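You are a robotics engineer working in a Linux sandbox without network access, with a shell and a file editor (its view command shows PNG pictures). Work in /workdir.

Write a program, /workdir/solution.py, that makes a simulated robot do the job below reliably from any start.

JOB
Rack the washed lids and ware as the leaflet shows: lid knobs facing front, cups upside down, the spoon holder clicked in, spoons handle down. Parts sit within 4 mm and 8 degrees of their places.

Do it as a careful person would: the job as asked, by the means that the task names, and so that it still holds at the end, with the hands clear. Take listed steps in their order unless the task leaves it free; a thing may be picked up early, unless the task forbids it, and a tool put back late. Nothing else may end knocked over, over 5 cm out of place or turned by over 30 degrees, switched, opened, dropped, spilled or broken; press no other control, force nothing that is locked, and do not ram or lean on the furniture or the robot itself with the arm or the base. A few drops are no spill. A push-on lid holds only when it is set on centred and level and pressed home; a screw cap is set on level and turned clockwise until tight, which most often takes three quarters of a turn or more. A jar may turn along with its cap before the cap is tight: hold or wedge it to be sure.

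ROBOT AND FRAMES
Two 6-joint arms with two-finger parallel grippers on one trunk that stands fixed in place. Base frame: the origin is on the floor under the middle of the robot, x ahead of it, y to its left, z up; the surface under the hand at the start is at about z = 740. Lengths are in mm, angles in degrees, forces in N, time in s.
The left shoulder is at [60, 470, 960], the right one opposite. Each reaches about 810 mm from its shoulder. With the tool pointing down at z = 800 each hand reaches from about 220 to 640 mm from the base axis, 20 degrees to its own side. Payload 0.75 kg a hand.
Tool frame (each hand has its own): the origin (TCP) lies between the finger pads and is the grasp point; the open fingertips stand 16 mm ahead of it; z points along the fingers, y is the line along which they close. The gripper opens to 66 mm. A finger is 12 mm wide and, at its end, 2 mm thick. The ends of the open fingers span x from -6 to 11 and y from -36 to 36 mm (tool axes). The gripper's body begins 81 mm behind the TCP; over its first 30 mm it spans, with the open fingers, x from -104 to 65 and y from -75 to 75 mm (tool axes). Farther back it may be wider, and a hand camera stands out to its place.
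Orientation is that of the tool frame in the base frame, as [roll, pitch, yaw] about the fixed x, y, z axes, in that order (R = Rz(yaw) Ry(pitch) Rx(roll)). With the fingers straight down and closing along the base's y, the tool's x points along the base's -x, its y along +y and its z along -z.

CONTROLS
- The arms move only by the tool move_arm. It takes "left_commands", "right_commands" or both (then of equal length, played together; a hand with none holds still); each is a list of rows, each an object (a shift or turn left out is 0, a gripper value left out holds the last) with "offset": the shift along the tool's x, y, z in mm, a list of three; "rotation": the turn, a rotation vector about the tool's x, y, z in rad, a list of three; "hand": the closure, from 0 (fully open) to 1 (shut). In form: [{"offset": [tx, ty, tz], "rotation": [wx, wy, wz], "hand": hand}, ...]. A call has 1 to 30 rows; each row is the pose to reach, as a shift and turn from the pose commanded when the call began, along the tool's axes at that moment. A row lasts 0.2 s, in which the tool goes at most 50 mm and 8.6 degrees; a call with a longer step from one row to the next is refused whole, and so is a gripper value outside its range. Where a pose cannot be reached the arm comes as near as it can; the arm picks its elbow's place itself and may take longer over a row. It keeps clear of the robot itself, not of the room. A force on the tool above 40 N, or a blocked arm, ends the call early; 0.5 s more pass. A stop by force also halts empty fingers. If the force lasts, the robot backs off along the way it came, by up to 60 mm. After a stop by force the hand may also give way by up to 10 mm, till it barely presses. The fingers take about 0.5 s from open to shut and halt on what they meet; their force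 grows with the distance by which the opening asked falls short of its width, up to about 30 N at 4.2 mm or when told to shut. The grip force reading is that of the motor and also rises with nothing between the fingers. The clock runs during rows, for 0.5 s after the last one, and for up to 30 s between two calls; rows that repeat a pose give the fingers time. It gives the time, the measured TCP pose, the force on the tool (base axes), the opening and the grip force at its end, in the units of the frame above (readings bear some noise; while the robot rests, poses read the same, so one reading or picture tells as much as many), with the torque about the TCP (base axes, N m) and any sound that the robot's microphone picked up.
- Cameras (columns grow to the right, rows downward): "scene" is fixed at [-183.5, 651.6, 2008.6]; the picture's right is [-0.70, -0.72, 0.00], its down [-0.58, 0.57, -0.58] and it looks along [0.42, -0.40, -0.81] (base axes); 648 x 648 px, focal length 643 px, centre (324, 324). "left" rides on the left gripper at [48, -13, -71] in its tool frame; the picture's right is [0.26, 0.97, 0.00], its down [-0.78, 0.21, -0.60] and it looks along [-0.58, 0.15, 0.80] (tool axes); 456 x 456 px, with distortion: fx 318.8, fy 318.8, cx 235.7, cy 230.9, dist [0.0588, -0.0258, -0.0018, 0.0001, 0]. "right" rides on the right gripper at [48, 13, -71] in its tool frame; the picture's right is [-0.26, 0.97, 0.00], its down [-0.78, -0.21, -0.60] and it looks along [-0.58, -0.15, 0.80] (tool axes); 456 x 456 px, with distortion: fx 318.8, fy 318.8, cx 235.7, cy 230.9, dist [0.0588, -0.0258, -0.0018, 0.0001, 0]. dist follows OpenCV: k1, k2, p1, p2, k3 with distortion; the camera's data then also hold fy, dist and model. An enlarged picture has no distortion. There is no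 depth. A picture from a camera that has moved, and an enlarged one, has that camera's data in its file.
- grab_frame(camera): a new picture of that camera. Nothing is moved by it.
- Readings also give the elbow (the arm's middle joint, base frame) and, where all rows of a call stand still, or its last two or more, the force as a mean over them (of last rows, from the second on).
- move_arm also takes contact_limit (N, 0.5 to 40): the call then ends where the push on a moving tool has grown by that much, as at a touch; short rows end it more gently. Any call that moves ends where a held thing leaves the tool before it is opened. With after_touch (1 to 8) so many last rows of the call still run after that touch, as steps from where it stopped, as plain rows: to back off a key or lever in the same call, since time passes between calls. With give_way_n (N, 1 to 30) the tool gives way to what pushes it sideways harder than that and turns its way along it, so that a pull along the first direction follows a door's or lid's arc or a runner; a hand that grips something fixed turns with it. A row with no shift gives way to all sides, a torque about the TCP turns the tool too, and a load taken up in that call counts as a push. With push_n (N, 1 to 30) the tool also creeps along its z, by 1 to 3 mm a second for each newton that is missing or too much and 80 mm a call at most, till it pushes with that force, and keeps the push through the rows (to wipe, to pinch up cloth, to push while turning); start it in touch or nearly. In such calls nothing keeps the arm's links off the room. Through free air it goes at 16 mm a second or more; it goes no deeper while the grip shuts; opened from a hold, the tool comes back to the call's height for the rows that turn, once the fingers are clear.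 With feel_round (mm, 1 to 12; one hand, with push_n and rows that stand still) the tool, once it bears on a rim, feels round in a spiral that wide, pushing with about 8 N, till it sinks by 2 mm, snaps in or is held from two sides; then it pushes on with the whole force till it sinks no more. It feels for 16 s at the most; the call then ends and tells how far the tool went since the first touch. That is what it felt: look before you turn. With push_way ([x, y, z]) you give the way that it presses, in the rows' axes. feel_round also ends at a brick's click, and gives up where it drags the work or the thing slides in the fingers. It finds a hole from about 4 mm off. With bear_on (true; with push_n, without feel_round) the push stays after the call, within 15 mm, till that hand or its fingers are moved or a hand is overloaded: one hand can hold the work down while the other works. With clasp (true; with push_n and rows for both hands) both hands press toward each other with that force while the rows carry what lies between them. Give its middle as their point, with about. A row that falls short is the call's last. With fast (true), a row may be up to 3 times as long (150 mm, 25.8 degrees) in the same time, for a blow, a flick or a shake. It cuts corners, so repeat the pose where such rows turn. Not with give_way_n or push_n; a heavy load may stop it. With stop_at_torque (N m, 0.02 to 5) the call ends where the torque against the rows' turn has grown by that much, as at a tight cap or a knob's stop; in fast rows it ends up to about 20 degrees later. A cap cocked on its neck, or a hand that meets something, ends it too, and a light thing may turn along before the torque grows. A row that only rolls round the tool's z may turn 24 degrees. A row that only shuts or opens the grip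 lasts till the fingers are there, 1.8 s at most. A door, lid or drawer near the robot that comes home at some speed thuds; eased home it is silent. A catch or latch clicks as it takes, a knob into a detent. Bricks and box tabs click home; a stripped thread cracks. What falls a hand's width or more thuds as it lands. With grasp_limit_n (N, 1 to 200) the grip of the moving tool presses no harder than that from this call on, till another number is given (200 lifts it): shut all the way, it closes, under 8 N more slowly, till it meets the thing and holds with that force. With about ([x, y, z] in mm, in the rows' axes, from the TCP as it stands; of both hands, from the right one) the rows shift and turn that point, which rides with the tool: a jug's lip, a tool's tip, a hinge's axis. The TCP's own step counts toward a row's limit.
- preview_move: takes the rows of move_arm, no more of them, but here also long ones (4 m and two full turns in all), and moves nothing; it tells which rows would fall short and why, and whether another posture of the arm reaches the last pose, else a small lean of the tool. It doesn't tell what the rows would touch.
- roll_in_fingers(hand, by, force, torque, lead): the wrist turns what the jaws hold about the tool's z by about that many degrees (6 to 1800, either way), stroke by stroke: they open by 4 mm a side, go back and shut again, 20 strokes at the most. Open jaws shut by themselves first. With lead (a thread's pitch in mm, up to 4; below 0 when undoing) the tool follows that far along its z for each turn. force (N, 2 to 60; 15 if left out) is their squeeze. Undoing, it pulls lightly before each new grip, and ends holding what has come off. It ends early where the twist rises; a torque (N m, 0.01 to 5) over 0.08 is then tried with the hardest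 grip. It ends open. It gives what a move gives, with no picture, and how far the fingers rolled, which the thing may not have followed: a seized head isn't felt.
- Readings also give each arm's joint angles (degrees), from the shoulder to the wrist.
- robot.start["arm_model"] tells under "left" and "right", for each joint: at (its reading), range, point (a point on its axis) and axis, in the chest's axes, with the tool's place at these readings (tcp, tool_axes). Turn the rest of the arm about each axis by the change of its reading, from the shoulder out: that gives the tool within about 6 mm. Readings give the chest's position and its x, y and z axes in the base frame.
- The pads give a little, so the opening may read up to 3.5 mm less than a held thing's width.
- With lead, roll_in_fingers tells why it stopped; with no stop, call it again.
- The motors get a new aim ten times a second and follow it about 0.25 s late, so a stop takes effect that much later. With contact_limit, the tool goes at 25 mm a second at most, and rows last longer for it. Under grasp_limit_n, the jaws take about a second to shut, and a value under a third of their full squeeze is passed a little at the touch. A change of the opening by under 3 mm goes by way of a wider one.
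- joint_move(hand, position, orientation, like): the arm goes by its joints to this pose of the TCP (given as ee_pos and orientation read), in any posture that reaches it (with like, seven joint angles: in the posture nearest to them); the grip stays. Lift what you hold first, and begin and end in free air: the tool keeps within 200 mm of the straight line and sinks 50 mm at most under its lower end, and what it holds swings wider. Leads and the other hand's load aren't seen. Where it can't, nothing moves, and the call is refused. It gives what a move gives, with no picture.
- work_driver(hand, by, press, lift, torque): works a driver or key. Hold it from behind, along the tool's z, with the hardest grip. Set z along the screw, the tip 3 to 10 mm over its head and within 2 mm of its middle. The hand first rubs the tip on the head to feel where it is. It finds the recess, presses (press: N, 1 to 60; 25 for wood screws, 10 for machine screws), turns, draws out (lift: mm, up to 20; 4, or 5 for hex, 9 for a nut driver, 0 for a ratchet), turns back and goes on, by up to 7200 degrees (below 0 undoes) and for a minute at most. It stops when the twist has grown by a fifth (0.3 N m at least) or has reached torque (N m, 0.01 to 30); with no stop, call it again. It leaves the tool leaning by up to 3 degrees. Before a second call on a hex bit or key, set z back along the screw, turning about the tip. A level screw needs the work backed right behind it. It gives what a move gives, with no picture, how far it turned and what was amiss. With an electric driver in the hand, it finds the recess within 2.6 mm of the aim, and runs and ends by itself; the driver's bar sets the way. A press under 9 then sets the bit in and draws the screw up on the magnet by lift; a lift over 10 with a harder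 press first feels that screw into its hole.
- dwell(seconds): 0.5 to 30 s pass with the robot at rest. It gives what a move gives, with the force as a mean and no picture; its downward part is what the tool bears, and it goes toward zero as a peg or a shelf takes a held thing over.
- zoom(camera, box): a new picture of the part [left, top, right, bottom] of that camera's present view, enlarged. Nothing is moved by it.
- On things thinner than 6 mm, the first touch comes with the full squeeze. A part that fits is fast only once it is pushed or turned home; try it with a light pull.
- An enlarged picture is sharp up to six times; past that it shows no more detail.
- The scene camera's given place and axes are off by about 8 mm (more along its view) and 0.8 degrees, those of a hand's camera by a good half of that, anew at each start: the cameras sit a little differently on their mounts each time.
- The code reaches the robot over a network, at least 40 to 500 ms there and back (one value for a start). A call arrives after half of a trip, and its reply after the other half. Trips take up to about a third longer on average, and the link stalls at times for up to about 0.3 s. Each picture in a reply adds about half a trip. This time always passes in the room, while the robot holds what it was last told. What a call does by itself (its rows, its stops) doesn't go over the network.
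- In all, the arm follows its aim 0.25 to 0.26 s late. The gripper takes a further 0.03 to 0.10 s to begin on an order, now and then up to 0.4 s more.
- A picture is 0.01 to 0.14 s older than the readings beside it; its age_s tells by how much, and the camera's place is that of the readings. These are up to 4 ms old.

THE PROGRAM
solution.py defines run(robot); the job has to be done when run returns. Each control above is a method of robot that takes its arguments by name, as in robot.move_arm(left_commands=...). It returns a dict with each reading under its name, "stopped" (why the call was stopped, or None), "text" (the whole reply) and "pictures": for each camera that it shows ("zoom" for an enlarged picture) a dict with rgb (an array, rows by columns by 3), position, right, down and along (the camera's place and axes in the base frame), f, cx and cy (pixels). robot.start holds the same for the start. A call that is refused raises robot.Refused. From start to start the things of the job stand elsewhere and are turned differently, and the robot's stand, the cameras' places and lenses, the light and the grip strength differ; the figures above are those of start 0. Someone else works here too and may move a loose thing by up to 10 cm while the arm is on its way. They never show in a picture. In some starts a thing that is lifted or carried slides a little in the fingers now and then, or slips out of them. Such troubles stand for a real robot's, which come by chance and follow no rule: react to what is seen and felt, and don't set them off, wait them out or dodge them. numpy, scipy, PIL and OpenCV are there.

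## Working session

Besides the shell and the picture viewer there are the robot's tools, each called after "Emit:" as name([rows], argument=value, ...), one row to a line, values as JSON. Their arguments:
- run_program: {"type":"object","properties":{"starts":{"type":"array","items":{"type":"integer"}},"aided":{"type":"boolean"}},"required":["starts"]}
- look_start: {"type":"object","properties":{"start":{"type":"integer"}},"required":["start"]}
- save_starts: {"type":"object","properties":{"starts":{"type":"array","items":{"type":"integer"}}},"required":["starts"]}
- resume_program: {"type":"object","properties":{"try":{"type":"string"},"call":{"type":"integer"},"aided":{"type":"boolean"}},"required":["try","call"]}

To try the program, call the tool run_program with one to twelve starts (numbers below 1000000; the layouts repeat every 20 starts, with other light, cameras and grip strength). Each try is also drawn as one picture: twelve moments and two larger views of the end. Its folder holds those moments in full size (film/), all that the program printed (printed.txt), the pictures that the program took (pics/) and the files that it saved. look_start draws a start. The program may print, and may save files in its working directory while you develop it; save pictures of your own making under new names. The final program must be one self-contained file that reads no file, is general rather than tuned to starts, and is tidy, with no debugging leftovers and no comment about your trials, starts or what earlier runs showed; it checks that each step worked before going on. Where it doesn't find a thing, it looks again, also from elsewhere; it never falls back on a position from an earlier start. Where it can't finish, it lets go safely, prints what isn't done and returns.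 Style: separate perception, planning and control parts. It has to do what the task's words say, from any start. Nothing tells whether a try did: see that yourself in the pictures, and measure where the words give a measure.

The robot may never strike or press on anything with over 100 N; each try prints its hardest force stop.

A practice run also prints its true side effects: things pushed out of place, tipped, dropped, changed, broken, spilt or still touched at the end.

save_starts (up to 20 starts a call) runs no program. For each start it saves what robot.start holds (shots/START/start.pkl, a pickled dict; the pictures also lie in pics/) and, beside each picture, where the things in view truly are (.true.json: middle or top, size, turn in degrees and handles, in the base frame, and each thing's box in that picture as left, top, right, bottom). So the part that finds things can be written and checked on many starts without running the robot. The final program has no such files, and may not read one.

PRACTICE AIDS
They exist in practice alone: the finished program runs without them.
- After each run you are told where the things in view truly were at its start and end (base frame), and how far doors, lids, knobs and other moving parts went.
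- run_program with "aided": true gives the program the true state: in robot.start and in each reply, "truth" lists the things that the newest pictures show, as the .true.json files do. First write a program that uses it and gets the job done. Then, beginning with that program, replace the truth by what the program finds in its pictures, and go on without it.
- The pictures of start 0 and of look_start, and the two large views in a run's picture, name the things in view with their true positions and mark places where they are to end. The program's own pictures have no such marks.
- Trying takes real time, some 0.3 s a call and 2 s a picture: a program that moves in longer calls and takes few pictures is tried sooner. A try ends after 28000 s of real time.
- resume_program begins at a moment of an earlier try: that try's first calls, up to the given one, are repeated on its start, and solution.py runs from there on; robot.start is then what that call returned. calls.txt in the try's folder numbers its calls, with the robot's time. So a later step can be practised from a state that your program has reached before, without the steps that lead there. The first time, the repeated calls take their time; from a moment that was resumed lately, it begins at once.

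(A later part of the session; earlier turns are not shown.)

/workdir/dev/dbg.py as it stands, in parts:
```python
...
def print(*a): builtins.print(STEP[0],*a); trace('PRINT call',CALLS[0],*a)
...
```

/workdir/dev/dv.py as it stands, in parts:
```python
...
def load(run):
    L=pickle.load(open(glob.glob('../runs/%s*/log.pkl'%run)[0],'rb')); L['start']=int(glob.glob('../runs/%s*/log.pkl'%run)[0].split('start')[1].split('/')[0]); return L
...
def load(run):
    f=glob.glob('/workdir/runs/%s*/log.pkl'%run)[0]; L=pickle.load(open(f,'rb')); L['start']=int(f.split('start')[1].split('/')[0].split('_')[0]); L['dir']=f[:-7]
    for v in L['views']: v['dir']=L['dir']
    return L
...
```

```bash
cd /workdir/dev; cat src/30_things.py
```

```text
# ======================================================================================================================
# Measures of the things. A thing's frame has z up and its origin in the middle of its foot; a spoon's lies in its middle,
# with x towards its bowl and z out of its hollow.
# ======================================================================================================================

class Shape:
    """What a thing looks like and what room it takes.

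    lines:  samples of its edges: point, tangent, the normals of the two faces, whether it shows as a crease, and shade
            (1 where the thing is lighter than what lies beside it, -1 where darker, 0 where that is not known).
    flanks: its cones, whose outline depends on the eye: start, end, both radii, number of samples and shade.
    solids and balls: its bulk at rest and when carried; core: what of it hides its own edges.
    """

    def __init__(self, parts, solids, balls=None, core=None):
        self.lines = np.vstack([lines for lines, _ in parts])
        self.flanks = [flank for _, flanks in parts for flank in flanks]
        self.solids, self.balls, self.core = solids, balls, core or Solids()

    def edges(self, eye):
        """The edges that an eye in the shape's frame sees: points, tangents, outward directions, shades, and which are outline."""
        lines = self.lines
        first, second = (((eye - lines[:, :3]) * lines[:, k:k + 3]).sum(1) > 0 for k in (6, 9))
        outward = lines[:, 9:12] + lines[:, 6:9] * (1 - lines[:, 12:13] * (first == second)[:, None])
        rows = [np.c_[lines[:, :6], outward, lines[:, 13], first != second][(first != second) | (first & (lines[:, 12] > 0))]]
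        for start, end, low, high, count, shade in self.flanks:
            axis, length = unit(end - start), norm(end - start)
            level = (eye - start) @ axis
            toward = eye - start - level * axis
            cosine = (low + (high - low) * level / length) / max(norm(toward), 1e-6)
            for sign in (-1, 1) if abs(cosine) < 0.95 else ():
                out = cosine * unit(toward) + sign * math.sqrt(1 - cosine ** 2) * np.cross(axis, unit(toward))
                foot, head = start + low * out, end + high * out
                points = foot + ((np.arange(count) + 0.5) / count)[:, None] * (head - foot)
                rows.append(np.c_[points, np.tile(np.r_[unit(head - foot), np.cross(unit(head - foot), np.cross(out, axis)), shade, 1], (count, 1))])
        rows = np.vstack(rows)
        rows = rows[~self.core.hide(eye, rows[:, :3] + 0.5 * rows[:, 6:9] + 2 * unit(eye - rows[:, :3]))]
        return rows[:, :3], rows[:, 3:6], rows[:, 6:9], rows[:, 9], rows[:, 10]


def edge_samples(points, tangents, first, second, crease, shade):
    return np.column_stack([np.broadcast_to(v, np.shape(points)) for v in (points, tangents, first, second)]
                           + [np.full(len(points), float(v)) for v in (crease, shade)])


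def lathe(profile, creases=(), shade=0, centre=(0, 0, 0), density=1.0):
    """The edges of a turned body. Its profile of (radius, height) runs upward on the outside."""
    profile, centre = np.array(profile, float), np.array(centre, float)
    steps = np.diff(profile, axis=0)
    normals = unit(steps[:, ::-1] * [1, -1])
    lines = [np.zeros((0, 14))]
    for i in range(1, len(profile) - 1):
        if i in creases or steps[i] @ normals[i - 1] < 0:
            out = circle(int(density * np.clip(1.5 * profile[i, 0], 24, 96)))
            first, second = (out * n[0] + EZ * n[1] for n in normals[i - 1:i + 1])
            lines.append(edge_samples(centre + out * profile[i, 0] + EZ * profile[i, 1], np.cross(EZ, out), first, second,
                                      i in creases, shade))
    flanks = [(centre + EZ * a[1], centre + EZ * b[1], a[0], b[0], round(density * norm(b - a) / 5), shade)
              for a, b in zip(profile, profile[1:]) if b[1] - a[1] > 1.5 and density * norm(b - a) > 4]
    return np.vstack(lines), flanks


def flat_outline(corners, spacing, shade=0, both_sides=False):
    """The edges of an upward face, whose corners run anticlockwise."""
    corners, lines = np.array(corners, float), []
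    for a, b in zip(corners, np.roll(corners, -1, 0)):
        count = max(1, round(norm(b - a) / spacing))
        points, out = a + ((np.arange(count) + 0.5) / count)[:, None] * (b - a), np.cross(unit(b - a), EZ)
        lines.append(edge_samples(points, unit(b - a), EZ, -EZ if both_sides else out, True, shade))
    return np.vstack(lines), []


def box_top(corner, opposite, spacing, shade=0):
    (x0, y0, _), (x1, y1, z) = np.minimum(corner, opposite), np.maximum(corner, opposite)
    return flat_outline([[x0, y0, z], [x1, y0, z], [x1, y1, z], [x0, y1, z]], spacing, shade)


# The rack's x points to the back and its y to the left; its origin lies on the counter under its middle.
RACK_FLOOR, RAIL_TOP, RAIL_SPREAD, SLOT_Y, BAR_THICKNESS = 14.0, 26.5, 35.0, 87.0, 6.0
SLOTS = [(111.8, 30.0, 77.0, 30.8, 92.7), (49.8, 21.0, 75.0, 30.6, 90.6),  # x, distance of the two bars,
         (-15.2, 21.0, 63.0, 29.3, 77.4), (-80.3, 21.0, 51.0, 27.5, 63.7)]  # half length, top of bars, top of posts
TALL_PEGS = [(51.7, -53.2), (51.7, -139.3), (-28.3, -139.3)]
SHORT_PEGS = [(-103.3, -53.3), (-103.3, -139.8)]
SEAT = np.array([115.8, -99.2, 0.0])
SEAT_TOP = 22.7


def make_rack():
    boxes, rods = [], []
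    for x, spacing, half, bar, post in SLOTS:
        for u in (x - spacing / 2, x + spacing / 2):
            boxes.append(([u - BAR_THICKNESS / 2, SLOT_Y - half, 6], [u + BAR_THICKNESS / 2, SLOT_Y + half, bar]))
            rods += [([u, SLOT_Y + v, bar - 8], [u, SLOT_Y + v, post], 3.05, 10) for v in (-half, half)]
    boxes += [([-110, SLOT_Y + v - 2, 6], [131, SLOT_Y + v + 2, RAIL_TOP]) for v in (-RAIL_SPREAD, RAIL_SPREAD)]
    for end in (-1, 1):
        boxes.append((SEAT + [-17.8, end * 71.25, 6], SEAT + [17.8, end * 74.85, SEAT_TOP]))
        boxes += [(SEAT + [u * 14.2, end * 49.8, 6], SEAT + [u * 17.8, end * 71.25, SEAT_TOP]) for u in (-1, 1)]
    for pegs, foot, shoulder, level, top, count in ((TALL_PEGS, 16.0, 10.8, 59.2, 67.0, 8), (SHORT_PEGS, 17.7, 13.8, 28.0, 35.4, 3)):
        for (x, y), way in itertools.product(pegs, (EX, EY, -EX, -EY)):
            rods.append(([x, y, 15] + foot * way, [x, y, level] + shoulder * way, 2.5, count))
            rods.append(([x, y, top] + way, [x, y, top] + 7 * way, 2.5, 2))
    parts = [box_top(a, b, 6, 1) for a, b in boxes]
    parts.append((np.zeros((0, 14)), [(np.array(a, float), np.array(b, float), r, r, count, 1) for a, b, r, count in rods]))
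    wires = Solids.join([Solids.box(a, b) for a, b in boxes] + [Solids.rod(a, b, r) for a, b, r, _ in rods])
    walls = Solids.join([Solids.box([s * 141, -190, 0], [s * 150, 190, 36]) for s in (-1, 1)]
                        + [Solids.box([-150, s * 181, 0], [150, s * 190, 36]) for s in (-1, 1)])
    return Shape(parts, wires + walls, core=wires + walls.grown(-1))


def make_lid(radius, height):
    rim = [(radius - 12, 2.8), (radius - 0.6, 2.9), (radius, 5), (radius - 0.6, 6.9), (radius - 12, 7)]
    lip = [(radius - 20, 0), (radius - 14, 0.1), (radius - 14, 2.8)]
    dome = [(radius - 20, 7)] + [(r, 9 + (height - 39) * (1 - (r * r - 280) / ((radius - 21.5) ** 2 - 280)))
                                 for r in np.linspace(radius - 21.5, 16.7, 4)]
    knob = [(r, height - d) for r, d in ((16.7, 29.7), (16.7, 25.7), (11, 21), (11, 14.4), (20.3, 8.8), (20.5, 6), (20.2, 3.6), (14, 0.9), (0, 0))]
    head = Solids.disc(20.5, height - 10.5, height - 1) + Solids.disc(11, 20, height - 10) + Solids.disc(16.7, 10, height - 24)
    steel = Solids.disc(radius, 2.8, 7) + Solids.disc(radius - 14, 0, 7) + Solids.disc(radius - 22, 5, 11) + Solids.disc(0.5 * radius, 8, height - 33)
    balls = np.vstack([ball_ring(radius - 2.2, 5, 2.2, 72), ball_ring(radius - 17.5, 3.5, 3.5, 36), ball_ring(0.45 * radius, 9, 8, 12),
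                       ball_ring(14, height - 6, 6.5, 10), [[0, 0, height - 24, 14]]])
    return Shape([lathe(rim), lathe(lip), lathe(dome), lathe(knob, shade=-1, density=2)], head + steel, balls, (head + steel).grown(-1.2))


def make_cup(mouth, shoulder, top, height):
    """A tumbler or a bowl, upside down."""
    levels = np.linspace(0, height, round(height / 12) + 1)
    radii = np.interp(levels, [0, height - 2.6], [mouth, shoulder])
    solids = Solids.join(Solids.disc((r0 + r1) / 2, z0, z1) for r0, r1, z0, z1 in zip(radii, radii[1:], levels, levels[1:]))
    balls = np.vstack([ball_ring(r - 4, np.clip(z, 4, height - 4), 4, 18) for r, z in zip(radii, levels)])
    profile = [(0, 0), (mouth, 0), (shoulder, height - 2.6), (top, height), (0, height)]
    return Shape([lathe(profile, creases=(2, 3), density=1.5)], solids, balls)


def make_plate():
    profile = [(0, 0), (79.5, 0), (83, 2.7), (88, 15.9), (85, 16), (80.2, 3), (0, 3)]
    wall = Solids.join(Solids.box([82, -10, 0], [88, 10, 16]).moved(rot_z(a)) for a in range(0, 360, 12))
    balls = np.vstack([ball_ring(80, 3, 3, 64), ball_ring(85, 13, 3, 64), ball_ring(60, 4, 4, 24), ball_ring(30, 4, 4, 12)])
    lines, _ = lathe(profile, creases=(3, 4), density=1.5)
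    return Shape([(lines, [])], Solids.disc(83, 0, 3) + wall, balls, Solids.disc(81, 0.5, 3) + Solids.disc(83, 3, 6))


TUBES = (-54.0, -18.0, 18.0, 54.0)
HOLDER_HEIGHT, HOLDER_BASE, TUBE_FLOOR = 66.0, 8.0, 6.8


def make_holder():
    tube = [(12.6, HOLDER_BASE + 2), (12.6, 65), (11, HOLDER_HEIGHT), (7.75, 62.4), (7.75, 60)]
    parts = [lathe(tube, creases=(1, 3), centre=(x, 0, 0)) for x in TUBES]
    for lines, _ in parts:
        lines[:, 6:12] = np.tile(unit(lines[:, 6:9] + lines[:, 9:12] + 3 * EZ), 2)
    foot = [[-70.3, -13.4], [70.3, -13.4], [70.3, 13.4], [-70.3, 13.4]]
    lower, _ = flat_outline(np.c_[foot, np.full(4, 0.5)], 5)
    lower[:, 6:9], lower[:, 12] = -EZ, 0
    parts += [flat_outline(np.c_[foot, np.full(4, HOLDER_BASE - 0.4)], 5), (lower, [])]
    tubes = Solids.join(Solids.rod([x, 0, 0], [x, 0, HOLDER_HEIGHT], 12.6) for x in TUBES)
    rest = Solids.box([-70.5, -13.5, 0], [70.5, 13.5, HOLDER_BASE]) + Solids.box([-54, -2, 0], [54, 2, 62])
    balls = np.vstack([np.c_[grid(TUBES, [0], [20, 37, 54]), np.full(12, 12.6)],
                       np.c_[grid(np.linspace(-66.5, 66.5, 12), [-9.5, 9.5], [4]), np.full(24, 4)]])
    return Shape(parts, tubes + rest, balls, (tubes.moved(shift(z=-4)) + rest).grown(-0.5))


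SPOON_HALF = 70.5


def make_spoon():
    handle = [(29, 3.2), (0, 4.3), (-67, 4.3), (-SPOON_HALF, 1.2)]
    angles = np.radians(np.linspace(-158, 158, 32))
    bowl = np.c_[50 + 20.5 * np.cos(angles), 13.3 * np.sin(angles)]
    corners = np.c_[np.vstack([handle, np.array(handle[::-1]) * [1, -1], bowl]), np.repeat([0, 0.6], [8, 32])]
    solids = Solids.box([-SPOON_HALF, -4.3, -1], [30, 4.3, 1]) + Solids.rod([45, 0, -4], [45, 0, 2], 13.3) \
        + Solids.rod([58, 0, -4], [58, 0, 2], 12.3)
    balls = np.vstack([np.c_[grid(np.linspace(-68.5, 28, 17), [-2.3, 2.3], [0]), np.full(34, 2)],
                       np.c_[(bowl[::2] - [50, 0]) * 0.82 + [50, 0], np.zeros(16), np.full(16, 3)]])
    return Shape([flat_outline(corners, 3.5, both_sides=True)], solids, balls)


RACK = make_rack()
RACK_POINTS = grid([-110, 0, 125], [-150, -50, 50, 150], [35])
LID_SIZES = {"large lid": (86.0, 54.2), "medium lid": (74.0, 51.8), "small lid": (62.0, 49.4)}
CUP_SIZES = {"tumbler": (31.0, 23.25, 20.0, 85.0), "bowl": (29.0, 24.9, 22.0, 34.0)}
SHAPES = {"plate": make_plate(), "holder": make_holder(), "spoon": make_spoon(),
          **{kind: make_lid(*size) for kind, size in LID_SIZES.items()},
          **{kind: make_cup(*size) for kind, size in CUP_SIZES.items()}}
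ON_ITS_SIDE = {kind: shift(-height / 2) @ rot_y(90 + math.atan2(mouth - shoulder, height - 2.6) / DEG) @ shift(-mouth)
               for kind, (mouth, shoulder, _, height) in CUP_SIZES.items()}
COUNTER, TRAY = 740.0, 4.0
REST_HEIGHTS = {"spoon": 15.0, "tumbler": 2.0, "bowl": 2.0}  # a spoon lies on rails, a cup on a tray or beside it

# The parts that show best from above: their heights over the thing's foot, and the headings that look different.
MARK_LEVELS = {"plate": (15,), "holder": (64,), "spoon": (0,), "tumbler": (84,), "bowl": (33,),
               **{kind: (5, height - 6) for kind, (_, height) in LID_SIZES.items()}}
HEADINGS = {"holder": range(0, 180, 4), "spoon": range(0, 360, 4)}
USUAL_SUPPORT = 0.72  # the share of a thing's edges that a picture has to show
LEAST_SUPPORT = {"tumbler": 0.55, "bowl": 0.58, "spoon": 0.76, "holder": 0.77}  # bare steel mirrors what lies beside it
WARE = {"plate": 1, "large lid": 1, "medium lid": 1, "small lid": 1, "holder": 1, "spoon": 4, "tumbler": 3, "bowl": 2}


class Place:
    """Where a thing is to go, as a pose in the rack's frame, and from how high it is let down there.

    play:    the greatest misfit with which it is seated; neat: the greatest that is not worth a touch-up.
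    aims:    the poses at which it may be let go, and costs: what speaks against each.
    entry:   a height just over the narrowest part of its way down.
    depths:  the heights between which it comes to bear once it is in. Under them it has missed, over them it has caught.
    press:   how far the hand aims below where the thing comes to bear.
    rests:   poses near which it may come to rest.
    """

    def __init__(self, kind, name, pose, play, rise, entry, depths=(-np.inf, 3.5), press=0.0, aims=None, costs=0.0, neat=None, rests=None):
        self.kind, self.name, self.pose, self.play, self.neat = kind, name, pose, play, neat or play
        self.rise, self.entry, self.depths, self.press = rise, entry, depths, press
        self.aims, self.costs = pose[None] if aims is None else aims, np.atleast_1d(costs)
        self.rests = pose[None] if rests is None else rests

    def neat_aims(self):
        return [self.aims[index] for index in np.argsort(self.costs) if self.costs[index] < 0.8]

    def misfit(self, pose):
        """The three offsets, the lean and the twist of a thing at a pose in the rack's frame; a spoon's at its handle's end."""
        axis, point = (0, -SPOON_HALF * EX) if self.kind == "spoon" else (2, 0 * EZ)
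        twist = to_twist(inverse(self.pose) @ pose)[3] if self.kind == "spoon" else 0.0
        return np.r_[apply(pose, point) - apply(self.pose, point), angle_between(pose[:3, axis], self.pose[:3, axis]), twist]

    def holds(self, pose, neatly=False):
        return bool((abs(self.misfit(pose)) < (self.neat if neatly else self.play)).all())


def slot_place(number, kind, radius, thickness, rise, nearer):
    """What stands on edge falls against one side of its slot. It is set down nearer to that side, so that it falls less."""
    height = RAIL_TOP + math.sqrt(radius ** 2 - (RAIL_SPREAD - 2) ** 2)
    pose = shift(SLOTS[number][0] + thickness / 2, SLOT_Y - 0.5, height) @ rot_y(-90)
    foot = shift(SLOTS[number][0], SLOT_Y, RAIL_TOP + 15)
    return Place(kind, f"slot {number + 1}", pose, (12, 4, 5, 19, 180), rise, 14.0, aims=shift(nearer) @ pose[None],
                 rests=foot @ rot_y([-10, 0, 12]) @ inverse(foot) @ pose)


def tube_place(number, foot):
    """A spoon is set down leaning the way it will rest. It leans aside or is turned only to give the hand room."""
    upright = rot_y(-90) @ shift(SPOON_HALF)
    aside, turned = grid([0, 3], [0, -3, 3, -6, 6, -20, 20, -40, 40, -65, 65, 90]).T
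    aims = foot @ rot_z(turned) @ shift(2.5) @ rot_y(3.0) @ rot_x(aside) @ upright
    costs = aside / 10 + abs(turned) / 40 + np.minimum((turned / 8) ** 2, 3)
    turned, leaning = grid([0, -45, 45, 90], [-12, 0, 12]).T
    rests = foot @ rot_z(turned) @ shift(z=25) @ rot_y(leaning) @ shift(z=-25) @ upright
    return Place("spoon", f"tube {number + 1}", foot @ upright, (9, 9, 4.5, 20, 180), 70, 7.0, (-2.5, 3.5), 5.0, aims, costs,
                 (3.5, 3.5, 4.5, 7.2, 8), rests)


def leaflet_places():
    """The places in the leaflet's order."""
    places = [slot_place(0, "plate", 87.5, 16.0, 55, 2.0)]
    places += [slot_place(i + 1, kind, radius, 7.0, 55 - 5 * i, -2.0) for i, (kind, (radius, _)) in enumerate(LID_SIZES.items())]
    seat = shift(*SEAT) @ shift(z=RACK_FLOOR)
    places.append(Place("holder", "seat", seat @ rot_z(90), (2.5, 2.5, 7.6, 5.5, 180), 25, 11.5, (-np.inf, 8.0), 3.5))
    places += [tube_place(i, seat @ shift(0, y, TUBE_FLOOR)) for i, y in enumerate(TUBES[::-1])]
    for kind, name, pegs, rise in (("tumbler", "tall peg", TALL_PEGS, 68), ("bowl", "short peg", SHORT_PEGS, 38)):
        places += [Place(kind, f"{name} {i + 1}", shift(x, y, RACK_FLOOR), (9, 9, 4, 8, 180), rise, 6.0, press=1.0, neat=(2, 2, 3.5, 5, 180))
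                   for i, (x, y) in enumerate(pegs)]
    return places
```

```bash
cd /workdir/dev; cat src/50_planning.py | sed -n 1,150p; ls ../runs | tail -9; python3 - <<'E'
import json,glob
for s in (0,5,9):
    f=glob.glob(f'/workdir/shots/{s}/pics/*scene*.true.json')[0]
    d=json.load(open(f))
    things=d if isinstance(d,list) else d.get('things',d)
    for t in things:
        n=t.get('name','')
        if 'spoon' in n or 'tray' in n or 'rail' in n or 'mat' in n: print(s,{k:v for k,v in t.items() if k!='box'})
E
```

```text
# ======================================================================================================================
# Planning
# ======================================================================================================================

ROBOT_TABLE = Solids.box([-260, -620, 50], [178, 620, 96])
TRAY_RIMS = Solids.box([-500, -1500, -100], [1500, 1500, 15])
UNSEEN_THINGS = Solids.box([-500, -1500, -100], [1500, 1500, 110])
BEHIND_RACK = Solids.box([0, -225, 0], [20, 225, 310]).moved(shift(168) @ rot_y(23)) + Solids.box([345, -1500, 0], [500, 1500, 900]) \
    + Solids.box([-500, -1200, 0], [500, -980, 900])
CLOTHS = Solids.box([-180, 600, 0], [300, 900, 60])
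JOINT_LEVERS = np.array([10.0, 10.0, 7.0, 3.5, 4.0, 2.5])  # about how far a degree moves the hand
PLAN_LOW, PLAN_HIGH = np.array([-120.0, -70, 22, -160, 11, -165]), np.array([120.0, 68, 150, 160, 114, 165])
PLAN_SLACK = np.array([8.0, 1.5, 5, 8, 5, 4])  # how far a correction may go beyond these


class Thing:
    """A piece of ware: where it was last seen, whether it is held or lost, and the place in the rack that it is meant for."""

    def __init__(self, kind, pose):
        self.kind, self.shape, self.pose = kind, SHAPES[kind], pose
        self.first_pose, self.place = pose, None
        self.held, self.lost, self.snapped = False, False, False
        self.misses = []  # the tool poses at which a hand has failed to take it

    def has_fallen(self):
        return not self.held and self.pose[2, 2] < 0.9

    def points(self):
        """A few dozen points spread over it."""
        return apply(self.pose, self.shape.balls[::1 + len(self.shape.balls) // 40, :3])


class Room:
    """What is known to stand round the robot."""

    def __init__(self):
        self.rack = self.site = None  # where the rack stands, and where it stood at first
        self.things, self.surveyed = [], False
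        self.level_patches = []  # middle and radius of each patch that a wide thing has lain on

    def missing(self, kind):
        return WARE[kind] - sum(thing.kind == kind for thing in self.things)

    def unassigned(self, kind):
        return [thing for thing in self.things if thing.kind == kind and not thing.place]

    def meant_for(self, place):
        return next((thing for thing in self.things if thing.place is place), None)

    def assign(self, thing, place):
        thing.place = place
        if thing.kind in LID_SIZES:
            self.level_patches.append((thing.pose[:3, 3].copy(), LID_SIZES[thing.kind][0]))

    def loose_near(self, thing):
        """The things round one that are still waiting for their turn."""
        return [t for t in self.things if not t.place and norm(t.pose[:3, 3] - thing.pose[:3, 3]) < 260]

    def ware(self, without=()):
        return Solids.join(t.shape.solids.moved(t.pose) for t in self.things if not (t.held or t in without))

    def fixtures(self):
        if self.rack is None:
            return ROBOT_TABLE + BEHIND_RACK.moved(shift(440)).only([True, True, False])
        return ROBOT_TABLE + RACK.solids.moved(self.rack) + BEHIND_RACK.moved(self.site)

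    def near_work(self, without=()):
        """What a hand must miss when it reaches down to a thing."""
        return self.fixtures() + self.ware(without)

    def on_the_way(self, without=()):
        """What a hand must miss on its way from one place to the next."""
        if not self.surveyed:
            return self.fixtures() + UNSEEN_THINGS
        return self.fixtures() + self.ware(without) + TRAY_RIMS + CLOTHS.moved(self.site)

    def in_rack(self, points):
        return (abs(apply(inverse(self.rack), points)[..., :2]) < [145, 185]).all(-1)

    def is_near_place(self, thing):
        return norm((inverse(self.rack) @ thing.pose - thing.place.pose)[:2, 3]) < 35

    def move_rack(self, pose):
        """Takes note that the rack has been pushed, and with it all that stands in it."""
        for thing in self.things:
            if not thing.held and self.in_rack(thing.pose[:3, 3]):
                thing.pose = pose @ inverse(self.rack) @ thing.pose
        self.rack = pose

    def relief(self, spots, thing):
        """The height of what lies at some spots on the counter, but for one thing."""
        points, eye = np.c_[spots, np.zeros(len(spots))], np.r_[spots.mean(0), 1e5]
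        solids = self.near_work([thing])
        tops = np.concatenate([eye[2] * (1 - solids.free_share(eye, part)) for part in np.array_split(points, 1 + len(points) // 2000)])
        return np.maximum(tops, np.where(self.in_rack(points), RACK_FLOOR, TRAY / 2))

    def ground(self, thing):
        """The height of the surface that a thing rests on: the rack's floor, a tray or the counter."""
        balls = move_balls(thing.pose, thing.shape.balls)
        if self.in_rack(thing.pose[:3, 3]):
            return RACK_FLOOR
        return TRAY if (balls[:, 2] - balls[:, 3]).min() > TRAY / 2 else 0.0

    def free_spots(self, thing):
        """Poses at which a thing can be left for a while: where it was found, where a wide thing has lain, or in the rack."""
        radius = (norm(thing.shape.balls[:, :2], axis=1) + thing.shape.balls[:, 3]).max()
        spots = [middle + way * (size - radius) for middle, size in self.level_patches if size > radius for way in circle(8)]
        if thing.kind in CUP_SIZES:
            spots += list(apply(self.rack, [(x, y, RACK_FLOOR) for x, y in [(-28, -30), (-28, -53)] + SHORT_PEGS]))
        poses = [thing.first_pose] + [shift(*spot) @ rot_z(heading(thing.first_pose)) for spot in spots if thing.kind != "spoon"]
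        return self.unoccupied(thing, poses)

    def lying_spots(self, thing):
        """Poses at which a fallen cup can be laid on its side, for the next grip to stand it up."""
        spots = [thing.first_pose] + [shift(*middle) for middle, _ in self.level_patches]
        return self.unoccupied(thing, [spot @ rot_z(azimuth) @ ON_ITS_SIDE[thing.kind] for spot in spots for azimuth in range(0, 360, 30)])

    def unoccupied(self, thing, poses):
        obstacles = self.ware([thing])
        return [pose for pose in poses if obstacles.gap(move_balls(pose, thing.shape.balls)) > 5]


class Body:
    """An arm's bulk in the world, with its fingers at one opening and perhaps a load: a shape and its pose in the tool frame."""

    def __init__(self, side, shoulder, opening, load=None):
        self.side, self.shoulder, self.opening, self.load = side, shoulder, opening, load
        loads = [move_balls(load[1], load[0].balls)] if load else []
        self.front = np.vstack([finger_balls(opening)] + loads)
        self.hand = hand_balls(side) + [0, 0, 0, 3]

    def holding(self, opening, load=None):
        return Body(self.side, self.shoulder, opening, load)

    def tool(self, joints):
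        return self.shoulder @ tool_pose(joints)

    def solve(self, tools, loosely=False):
        """The joints for tool poses; NaN where they are out of range."""
        joints, slack = solve_joints(inverse(self.shoulder) @ tools)[..., 0, :], PLAN_SLACK * loosely
        return np.where(((joints > PLAN_LOW - slack) & (joints < PLAN_HIGH + slack)).all(-1, keepdims=True), joints, np.nan)

    def line(self, start, end, step=8.0):
        """The joints along the straight way between two tool poses."""
        twist = to_twist(inverse(start) @ end)
        count = math.ceil(max(norm(twist[:3]), 3 * norm(twist[3:]), 1e-3) / step)
        return self.solve(between(start, end, np.linspace(0, 1, count + 1)), loosely=True)

032_start219
033_start220
033_start222
033_start224
033_start227
033_start229
033_start231
033_start235
033_start237
0 {'name': 'dessert spoon', 'centre': [367.0, -262.0, 754.0], 'size': [141.0, 27.0, 6.0], 'yaw': -91.0, 'tilt': 0, 'foot_top_z': [751.0, 757.0]}
0 {'name': 'dessert spoon', 'centre': [410.0, -263.0, 754.0], 'size': [141.0, 27.0, 6.0], 'yaw': -91.0, 'tilt': 0, 'foot_top_z': [751.0, 757.0]}
0 {'name': 'dessert spoon', 'centre': [453.0, -264.0, 754.0], 'size': [141.0, 27.0, 6.0], 'yaw': -91.0, 'tilt': 0, 'foot_top_z': [751.0, 757.0]}
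0 {'name': 'dessert spoon', 'centre': [496.0, -265.0, 754.0], 'size': [141.0, 27.0, 6.0], 'yaw': -91.0, 'tilt': 0, 'foot_top_z': [751.0, 757.0]}
0 {'name': 'spoon holder', 'centre': [603.0, -446.0, 777.0], 'size': [141.0, 27.0, 66.0], 'yaw': -1.0, 'tilt': 0, 'foot_top_z': [744.0, 810.0]}
0 {'name': 'orange tray', 'centre': [515.0, -344.0, 747.0], 'size': [330.0, 370.0, 14.0], 'yaw': -91.0, 'tilt': 0, 'foot_top_z': [740.0, 754.0]}
5 {'name': 'dessert spoon', 'centre': [400.0, -306.0, 754.0], 'size': [141.0, 27.0, 6.0], 'yaw': -90.0, 'tilt': 0, 'foot_top_z': [751.0, 757.0]}
5 {'name': 'dessert spoon', 'centre': [443.0, -306.0, 754.0], 'size': [141.0, 27.0, 6.0], 'yaw': -90.0, 'tilt': 0, 'foot_top_z': [751.0, 757.0]}
5 {'name': 'dessert spoon', 'centre': [486.0, -306.0, 754.0], 'size': [141.0, 27.0, 6.0], 'yaw': -90.0, 'tilt': 0, 'foot_top_z': [751.0, 757.0]}
5 {'name': 'dessert spoon', 'centre': [529.0, -306.0, 754.0], 'size': [141.0, 27.0, 6.0], 'yaw': -90.0, 'tilt': 0, 'foot_top_z': [751.0, 757.0]}
5 {'name': 'spoon holder', 'centre': [640.0, -485.0, 777.0], 'size': [141.0, 27.0, 66.0], 'yaw': 0.0, 'tilt': 0, 'foot_top_z': [744.0, 810.0]}
9 {'name': 'dessert spoon', 'centre': [381.0, -294.0, 754.0], 'size': [141.0, 27.0, 6.0], 'yaw': -88.0, 'tilt': 0, 'foot_top_z': [751.0, 757.0]}
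9 {'name': 'dessert spoon', 'centre': [424.0, -293.0, 754.0], 'size': [141.0, 27.0, 6.0], 'yaw': -88.0, 'tilt': 0, 'foot_top_z': [751.0, 757.0]}
9 {'name': 'dessert spoon', 'centre': [467.0, -291.0, 754.0], 'size': [141.0, 27.0, 6.0], 'yaw': -88.0, 'tilt': 0, 'foot_top_z': [751.0, 757.0]}
9 {'name': 'dessert spoon', 'centre': [510.0, -289.0, 754.0], 'size': [141.0, 27.0, 6.0], 'yaw': -88.0, 'tilt': 0, 'foot_top_z': [751.0, 757.0]}
9 {'name': 'spoon holder', 'centre': [628.0, -464.0, 777.0], 'size': [141.0, 27.0, 66.0], 'yaw': 2.0, 'tilt': 0, 'foot_top_z': [744.0, 810.0]}
9 {'name': 'red tray', 'centre': [533.0, 451.0, 745.0], 'size': [330.0, 370.0, 11.0], 'yaw': -91.0, 'tilt': 0, 'foot_top_z': [740.0, 751.0]}
```

```bash
cd /workdir/dev; cat dr.py | head -50; cat dv.py | head -60; cat dbg.py
```

```text
"""where dropped spoons lay, and the reach that followed"""
from dv import *
import re
for d in sorted(glob.glob('/workdir/runs/033_start*')):
    L=load(d.split('/')[-1]); txt=open(d+'/trace.txt').read(); M={m[0]:m[3] for m in L['moves']}
    ev=[(int(c),'F' if 'force' in t else 'G') for c,t in re.findall(r'PRINT call (\d+) Trouble: the right (arm was stopped.*|hand does not get)',txt)]
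    ev+=[(int(c),'w%.0f'%float(w)) for c,w in re.findall(r'shut c(\d+) right: width ([\d.]+)',txt) if float(w)>.5]
    n=0
    for c,k in sorted(ev):
        F=[f for f in L['fits'] if f['call']<c and f['kind']!='rack']
        if F[-1]['kind']!='spoon' or F[-1]['pose'][2,3]>40: continue
        P=F[-1]['pose']
        if abs(P[2,3]-14.7)<1.5 and P[2,2]>.998 and k[0]=='w' and abs(abs(heading(P))-90)<7: continue
        S=[s for s in L['servo'] if s['side']=='right' and s['call']<=c]; B=Body('right',L['shoulders']['right'],20); T=B.tool(S[-1]['goal']); T1=B.tool(S[-1]['j1']); g=apply(inverse(P)@T,[PAD_MIDDLE,0,FINGERTIP])
        n+=1
        if n<9: print(d[-3:],c,k.ljust(4),'spoon',P[:3,3].round(),'hd %4.0f pitch %3.0f roll %3.0f'%(heading(P),P[2,0]/DEG,P[2,1]/DEG),'grip x %3.0f el %2.0f'%(g[0],-math.asin(T[2,2])/DEG),'tip aim z %.1f'%apply(T,FINGER_END[0])[2],'lag',(apply(T1,FINGER_END[0])-apply(T,FINGER_END[0])).round(1),'F',np.round(M[S[-1]['call']]['right_ft_force']))
from lib import *
import pickle, json, time, sys, glob
from PIL import Image
np.set_printoptions(precision=2,suppress=True,linewidth=200)
def tile(ims,nc,out='/tmp/a.png'):
    h=max(i.shape[0] for i in ims); w=max(i.shape[1] for i in ims)
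    W=np.zeros((h*((len(ims)+nc-1)//nc),w*nc,3),np.uint8)
    for k,i in enumerate(ims): W[h*(k//nc):h*(k//nc)+i.shape[0],w*(k%nc):w*(k%nc)+i.shape[1]]=i
    Image.fromarray(W).save(out)
def show(view,items,size=456,crop=None,label='',gamma=.75,others=Solids(),raw=False):
    """items: (shape,pose); crop: margin factor round the first item"""
    pts=[]
    for shape,pose in items:
        o=Outline(shape,pose,view,others)
        if len(o): pts.append((o.trace(pose)[0],o.match(pose,.9*max(1.5,.8*o.scale))[3]))
    n=view.rgb.shape[0]; c=np.array([n/2,n/2]); h=n/2
    if crop and pts: lo,hi=pts[0][0].min(0),pts[0][0].max(0); c=(lo+hi)/2; h=min(max((hi-lo).max()/2*crop,20),n/2); c=np.clip(c,h,n-h)
    s=size/2/h; sg=-1 if view.pose[2,1]>0 else 1; s*=sg; M=np.array([[s,0,size/2-s*c[0]],[0,s,size/2-s*c[1]]])
    im=cv2.warpAffine((255*(view.rgb/255)**gamma).astype(np.uint8),M,(size,size),flags=cv2.INTER_CUBIC)
    for u,f in ([] if raw else pts):
        for q,ok in zip(u@M[:,:2].T+M[:,2],f): cv2.circle(im,tuple(np.round(q*16).astype(int)),14,(0,255,0) if ok else (255,0,0),-1,cv2.LINE_AA,4)
    cv2.putText(im,label,(2,12),0,.45,(255,255,0),1,cv2.LINE_AA); return im
def rd(r,side):
    q=r[side+'_joint angles']; s=MIRROR[side]; return np.array([s*q[0],q[1],q[3],s*q[4],q[5],s*q[6]])
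def pic_joints(pic,side,near): return nearest_joints(inverse(shoulder_pose(side))@camera_pose(pic)@inverse(camera_mount(side)),near)
KIND={'side plate':'plate','large pot lid':'large lid','medium pot lid':'medium lid','small pot lid':'small lid','tea tumbler':'tumbler','chutney bowl':'bowl','dessert spoon':'spoon','spoon holder':'holder'}
def mkview(v): return View(v['pic'],v['pose'],Solids(*v['blockers']))
def load(run):
    L=pickle.load(open(glob.glob('../runs/%s*/log.pkl'%run)[0],'rb')); L['start']=int(glob.glob('../runs/%s*/log.pkl'%run)[0].split('start')[1].split('/')[0]); return L
def truth(start,rack=None):
    T=json.load(open('/workdir/shots/%d/pics/000_scene.true.json'%(start%20)))['things']
    r=[t for t in T if t['name']=='draining rack'][0]; R=shift(r['centre'][0],r['centre'][1])@rot_z(r['yaw']+90)
    M=np.eye(4) if rack is None else rack@inverse(R); out=[]
    for t in T:
        if t['name'] in KIND:
            k=KIND[t['name']]; z=t['foot_top_z'][0]-740 if k!='spoon' else t['centre'][2]-740
            out.append((k,M@shift(t['centre'][0],t['centre'][1],z)@rot_z(t['yaw'])))
    return out,M@R
def load(run):
    f=glob.glob('/workdir/runs/%s*/log.pkl'%run)[0]; L=pickle.load(open(f,'rb')); L['start']=int(f.split('start')[1].split('/')[0].split('_')[0]); L['dir']=f[:-7]
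    for v in L['views']: v['dir']=L['dir']
    return L
def mkview(v):
    pic=v['pic'] if 'rgb' in v['pic'] else dict(v['pic'],rgb=np.array(Image.open(v['dir']+'pics/'+v['file']).convert('RGB')))
    return View(pic,v['pose'],Solids(*v['blockers']))
_load=load
def load(run):
    import os
    L=_load(run); fs=sorted((f for f in os.listdir(L['dir']+'pics') if f.endswith('png') and not f.startswith('000_')),key=lambda f:int(f.split('_')[0]))
    if len(fs)>=len(L['views']):
        for v,f in zip(L['views'],fs[len(fs)-len(L['views']):]): v['file']=f
    return L

import pickle, time, traceback, base64, zlib, builtins, sys
_LOGF=open('trace.txt','w')
def trace(*a): builtins.print(*a,file=_LOGF,flush=True)
def print(*a): builtins.print(STEP[0],*a); trace('PRINT call',CALLS[0],*a)
np.set_printoptions(precision=1,suppress=True,linewidth=220)
LOG=[]; VIEWS=[]; QUIET=[True]; CALLS=[0]; CHECK={}; MOVES=[]; TRUTH=[]; SERVO=[]; STEP=['prep']; JOB=[]; LASTPIC=[None]; NOW=[0]; PLACES=leaflet_places(); GOES=[]
def vid(view): return view.id
def wrap(cls,name):
    def deco(f):
        old=getattr(cls,name); setattr(cls,name,lambda *a,**k:f(old,*a,**k))
    return deco
@wrap(Cameras,'take')
def _(old,self,name,*a,**k):
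    v=old(self,name,*a,**k); v.id=len(VIEWS)
    VIEWS.append(dict(name=name,file=LASTPIC[0],call=CALLS[0],pic=dict(f=v.focal,cx=v.centre[0]+.5,cy=v.centre[1]+.5,dist=v.lens),pose=v.pose,blockers=(v.blockers.poses,v.blockers.halves,v.blockers.rounds))); return v
_OTH={}
def others_id(o):
    key=(o.poses.tobytes(),o.halves.tobytes())
    return _OTH.setdefault(hash(key),(o.poses,o.halves,o.rounds))
@wrap(Fit,'__init__')
def _(old,self,shape,guess,spread,views,others=Solids(),pivot=None,search=True,**k):
    old(self,shape,guess,spread,views,others,pivot,search,**k)
    kind=[k for k,s in SHAPES.items() if s is shape]; kind=kind[0] if kind else 'rack'; by=sys._getframe(2).f_code.co_name; by2=sys._getframe(3).f_code.co_name
    if search or kind=='rack' or by2=='is_gone' and self.seen>.6 and self.support<.7:
        LOG.append(dict(kind=kind,guess=guess,spread=spread,views=[vid(v) for v in views],others=others_id(others),pivot=pivot,search=search,pose=self.pose,support=self.support,supports=self.supports,seen=self.seen,call=CALLS[0],by=by2,score=self.score))
        trace('  fit#%d'%(len(LOG)-1),'c%d'%CALLS[0],by2,kind,LOG[-1]['views'],'sup %.2f'%self.support,{k:int(100*v) for k,v in self.supports.items()},'seen %.1f'%self.seen,'tw',self.twist)
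@wrap(Arm,'settle')
def _(old,self,tool,tol=1.0,points=np.zeros((1,3)),*a,**k):
    n=CALLS[0]; m0=self.miss(tool,points).mean(0); r=old(self,tool,tol,points,*a,**k); trace('  settle',m0,'->',self.miss(tool,points).mean(0),'%d calls'%(CALLS[0]-n)); return r
@wrap(Arm,'let_down')
def _(old,self,tool,heights,points,*a,**k):
    out=[]; sl=self.follow
    def slide(path):
        sl(path); t=self.body.tool(path[-1]); m=self.miss(t,points).mean(0); out.append('%.0f:(%.1f %.1f %.1f|%.0f)'%(t[2,3]-tool[2,3],*m,self.reply[self.side+'_ft_force'][2]))
    self.follow=slide
    try: r=old(self,tool,heights,points,*a,**k)
    finally: del self.follow; trace('  down c%d'%CALLS[0],' '.join(out))
    return r
@wrap(Arm,'set_opening')
def _(old,self,o,**k):
    old(self,o,**k)
    if o==0: trace('  shut c%d %s: width %.1f force %.1f'%(CALLS[0],self.side,self.width,self.reply[self.side+'_gripper_force']),'az %.0f el %.0f'%(math.degrees(math.atan2(self.tool[1,2],self.tool[0,2])),math.degrees(math.asin(-self.tool[2,2]))),self.joints.round())
@wrap(Arm,'follow')
def _(old,self,path):
    j0=self.joints.copy()
    try: old(self,path)
    finally: SERVO.append(dict(call=CALLS[0],side=self.side,j0=j0,goal=path[-1],j1=self.joints.copy(),path=np.float32(path),n=len(path),width=self.width,held=(self.thing.kind,self.hold.pose) if self.thing else None))
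for _n in ('seek','put_away','click_in','let_go','review','survey','calibrate','withdraw','examine','touch_up'):
    def _mk(n):
        @wrap(Job,n)
        def _(old,self,*a,**k):
            trace(' >',n,*[x for x in a if isinstance(x,str)],'c%d'%CALLS[0]); return old(self,*a,**k)
    _mk(_n)
@wrap(Job,'carry')
def _(old,self,side,station):
    trace(' > carry',side,'to',station.place.name if station.place else ('air' if station.taker else 'spot'),station.poses[0][:3,3],'c%d'%CALLS[0]); return old(self,side,station)
@wrap(Job,'recover')
def _(old,self,trouble):
    trace(''.join(traceback.format_list([f for f in traceback.extract_tb(trouble.__traceback__) if f.name not in('_','<lambda>')][-3:])) if not isinstance(trouble,Setback) else '  in '+' '.join(f.name for f in traceback.extract_tb(trouble.__traceback__) if f.name not in('_','<lambda>'))); old(self,trouble)
class Proxy:
    def __init__(self,robot): self.robot=robot; self.start=robot.start; self.Refused=robot.Refused
    def __getattr__(self,name):
        def call(**k):
            r=getattr(self.robot,name)(**k); CALLS[0]+=1; t=r['text']; NOW[0]=r.get('time',NOW[0])
            MOVES.append((CALLS[0],name,list(k),{a:b for a,b in r.items() if a not in('pictures','truth','text')}))
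            extra=[l for l in t.split('\n') if not l.startswith(('left_','right_','time','chest','left joints','right joints')) and l.strip() and name not in('zoom','grab_frame')]
            if name in('zoom','grab_frame'):
                LASTPIC[0]='%03d_%s.png'%(CALLS[0],'zoom' if name=='zoom' else k['camera'])
                if 'truth' in r: TRUTH.append((CALLS[0],r['truth']))
            if r.get('stopped') or any(w in t.lower() for w in ('heard','leant','reach')): trace('  !! call',CALLS[0],name,' / '.join(extra)[:200])
            return r
        return call
def snapshot(job):
    A={s:dict({k:v for k,v in a.__dict__.items() if k not in('robot','calibration','hold','reply')},hold=dict(a.hold.__dict__,thing=job.room.things.index(a.thing)) if a.hold else None) for s,a in job.arms.items()}
    return zlib.compress(pickle.dumps(dict(call=CALLS[0],cal=job.calibration.__dict__,arms=A,scene=(job.cameras.scene_pose,job.cameras.scene_trusted),lenses={n:dict(p,rgb=np.zeros(np.shape(p['rgb']),np.uint8)) for n,p in job.cameras.lenses.items()},
        room={k:v for k,v in job.room.__dict__.items() if k!='things'},things=[(t.kind,{k:v for k,v in t.__dict__.items() if k not in('shape','place')},t.place.name if t.place else None) for t in job.room.things])))
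def restore(robot,blob):
    d=pickle.loads(zlib.decompress(base64.b64decode(blob))); robot.start=dict(robot.start,pictures=d['lenses']); job=Job(robot); CALLS[0]=d['call']
    job.calibration.__dict__.update(d['cal']); job.room.__dict__.update(d['room']); job.cameras.scene_pose,job.cameras.scene_trusted=d['scene']
    for kind,dd,pl in d['things']:
        t=Thing(kind,dd['pose']); t.__dict__.update(dd); t.place=next((p for p in PLACES if p.name==pl),None); job.room.things.append(t)
    for s,a in job.arms.items():
        e=d['arms'][s]; h=e.pop('hold',None); a.__dict__.update(e)
        if h: a.hold=Hold(**dict(h,thing=job.room.things[h['thing']]))
    return job
def dump():
    job=JOB[0]; pickle.dump(dict(views=VIEWS,fits=LOG,check=CHECK,moves=MOVES,truth=TRUTH,servo=SERVO,rack=job.room.rack,things=[(t.kind,t.pose,t.place.name if t.place else None) for t in job.room.things],shoulders={s:job.calibration.shoulder(s) for s in SIDES}),open('log.pkl','wb'))
@wrap(Job,'__init__')
def _(old,self,robot): old(self,robot); JOB[:]=[self]
@wrap(Job,'fill')
def _(old,self,place):
    i=[p.name for p in PLACES].index(place.name); STEP[0]='[%d]'%i; CHECK[i if i not in CHECK else i+100]=snapshot(self); dump(); trace('STEP',i,place.kind,'call',CALLS[0],'t %.0f cpu %.0f'%(NOW[0],time.process_time()))
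    old(self,place); t=self.room.meant_for(place)
    if t:
        P=inverse(self.room.rack)@t.pose
        trace('  RESULT',i,place.name,'OK' if self.filled(place) else 'FAIL',place.misfit(P),'yaw %.0f'%math.degrees(math.atan2(-P[1,2],-P[0,2])) if place.kind=='spoon' else '')
_run=run
def run(robot):
    t0=time.time()
    try: _run(Proxy(robot))
    except Exception: print(traceback.format_exc()[-700:])
    print('calls %d t %.0f cpu %.0f real %.0f'%(CALLS[0],NOW[0],time.process_time(),time.time()-t0)); dump()
```

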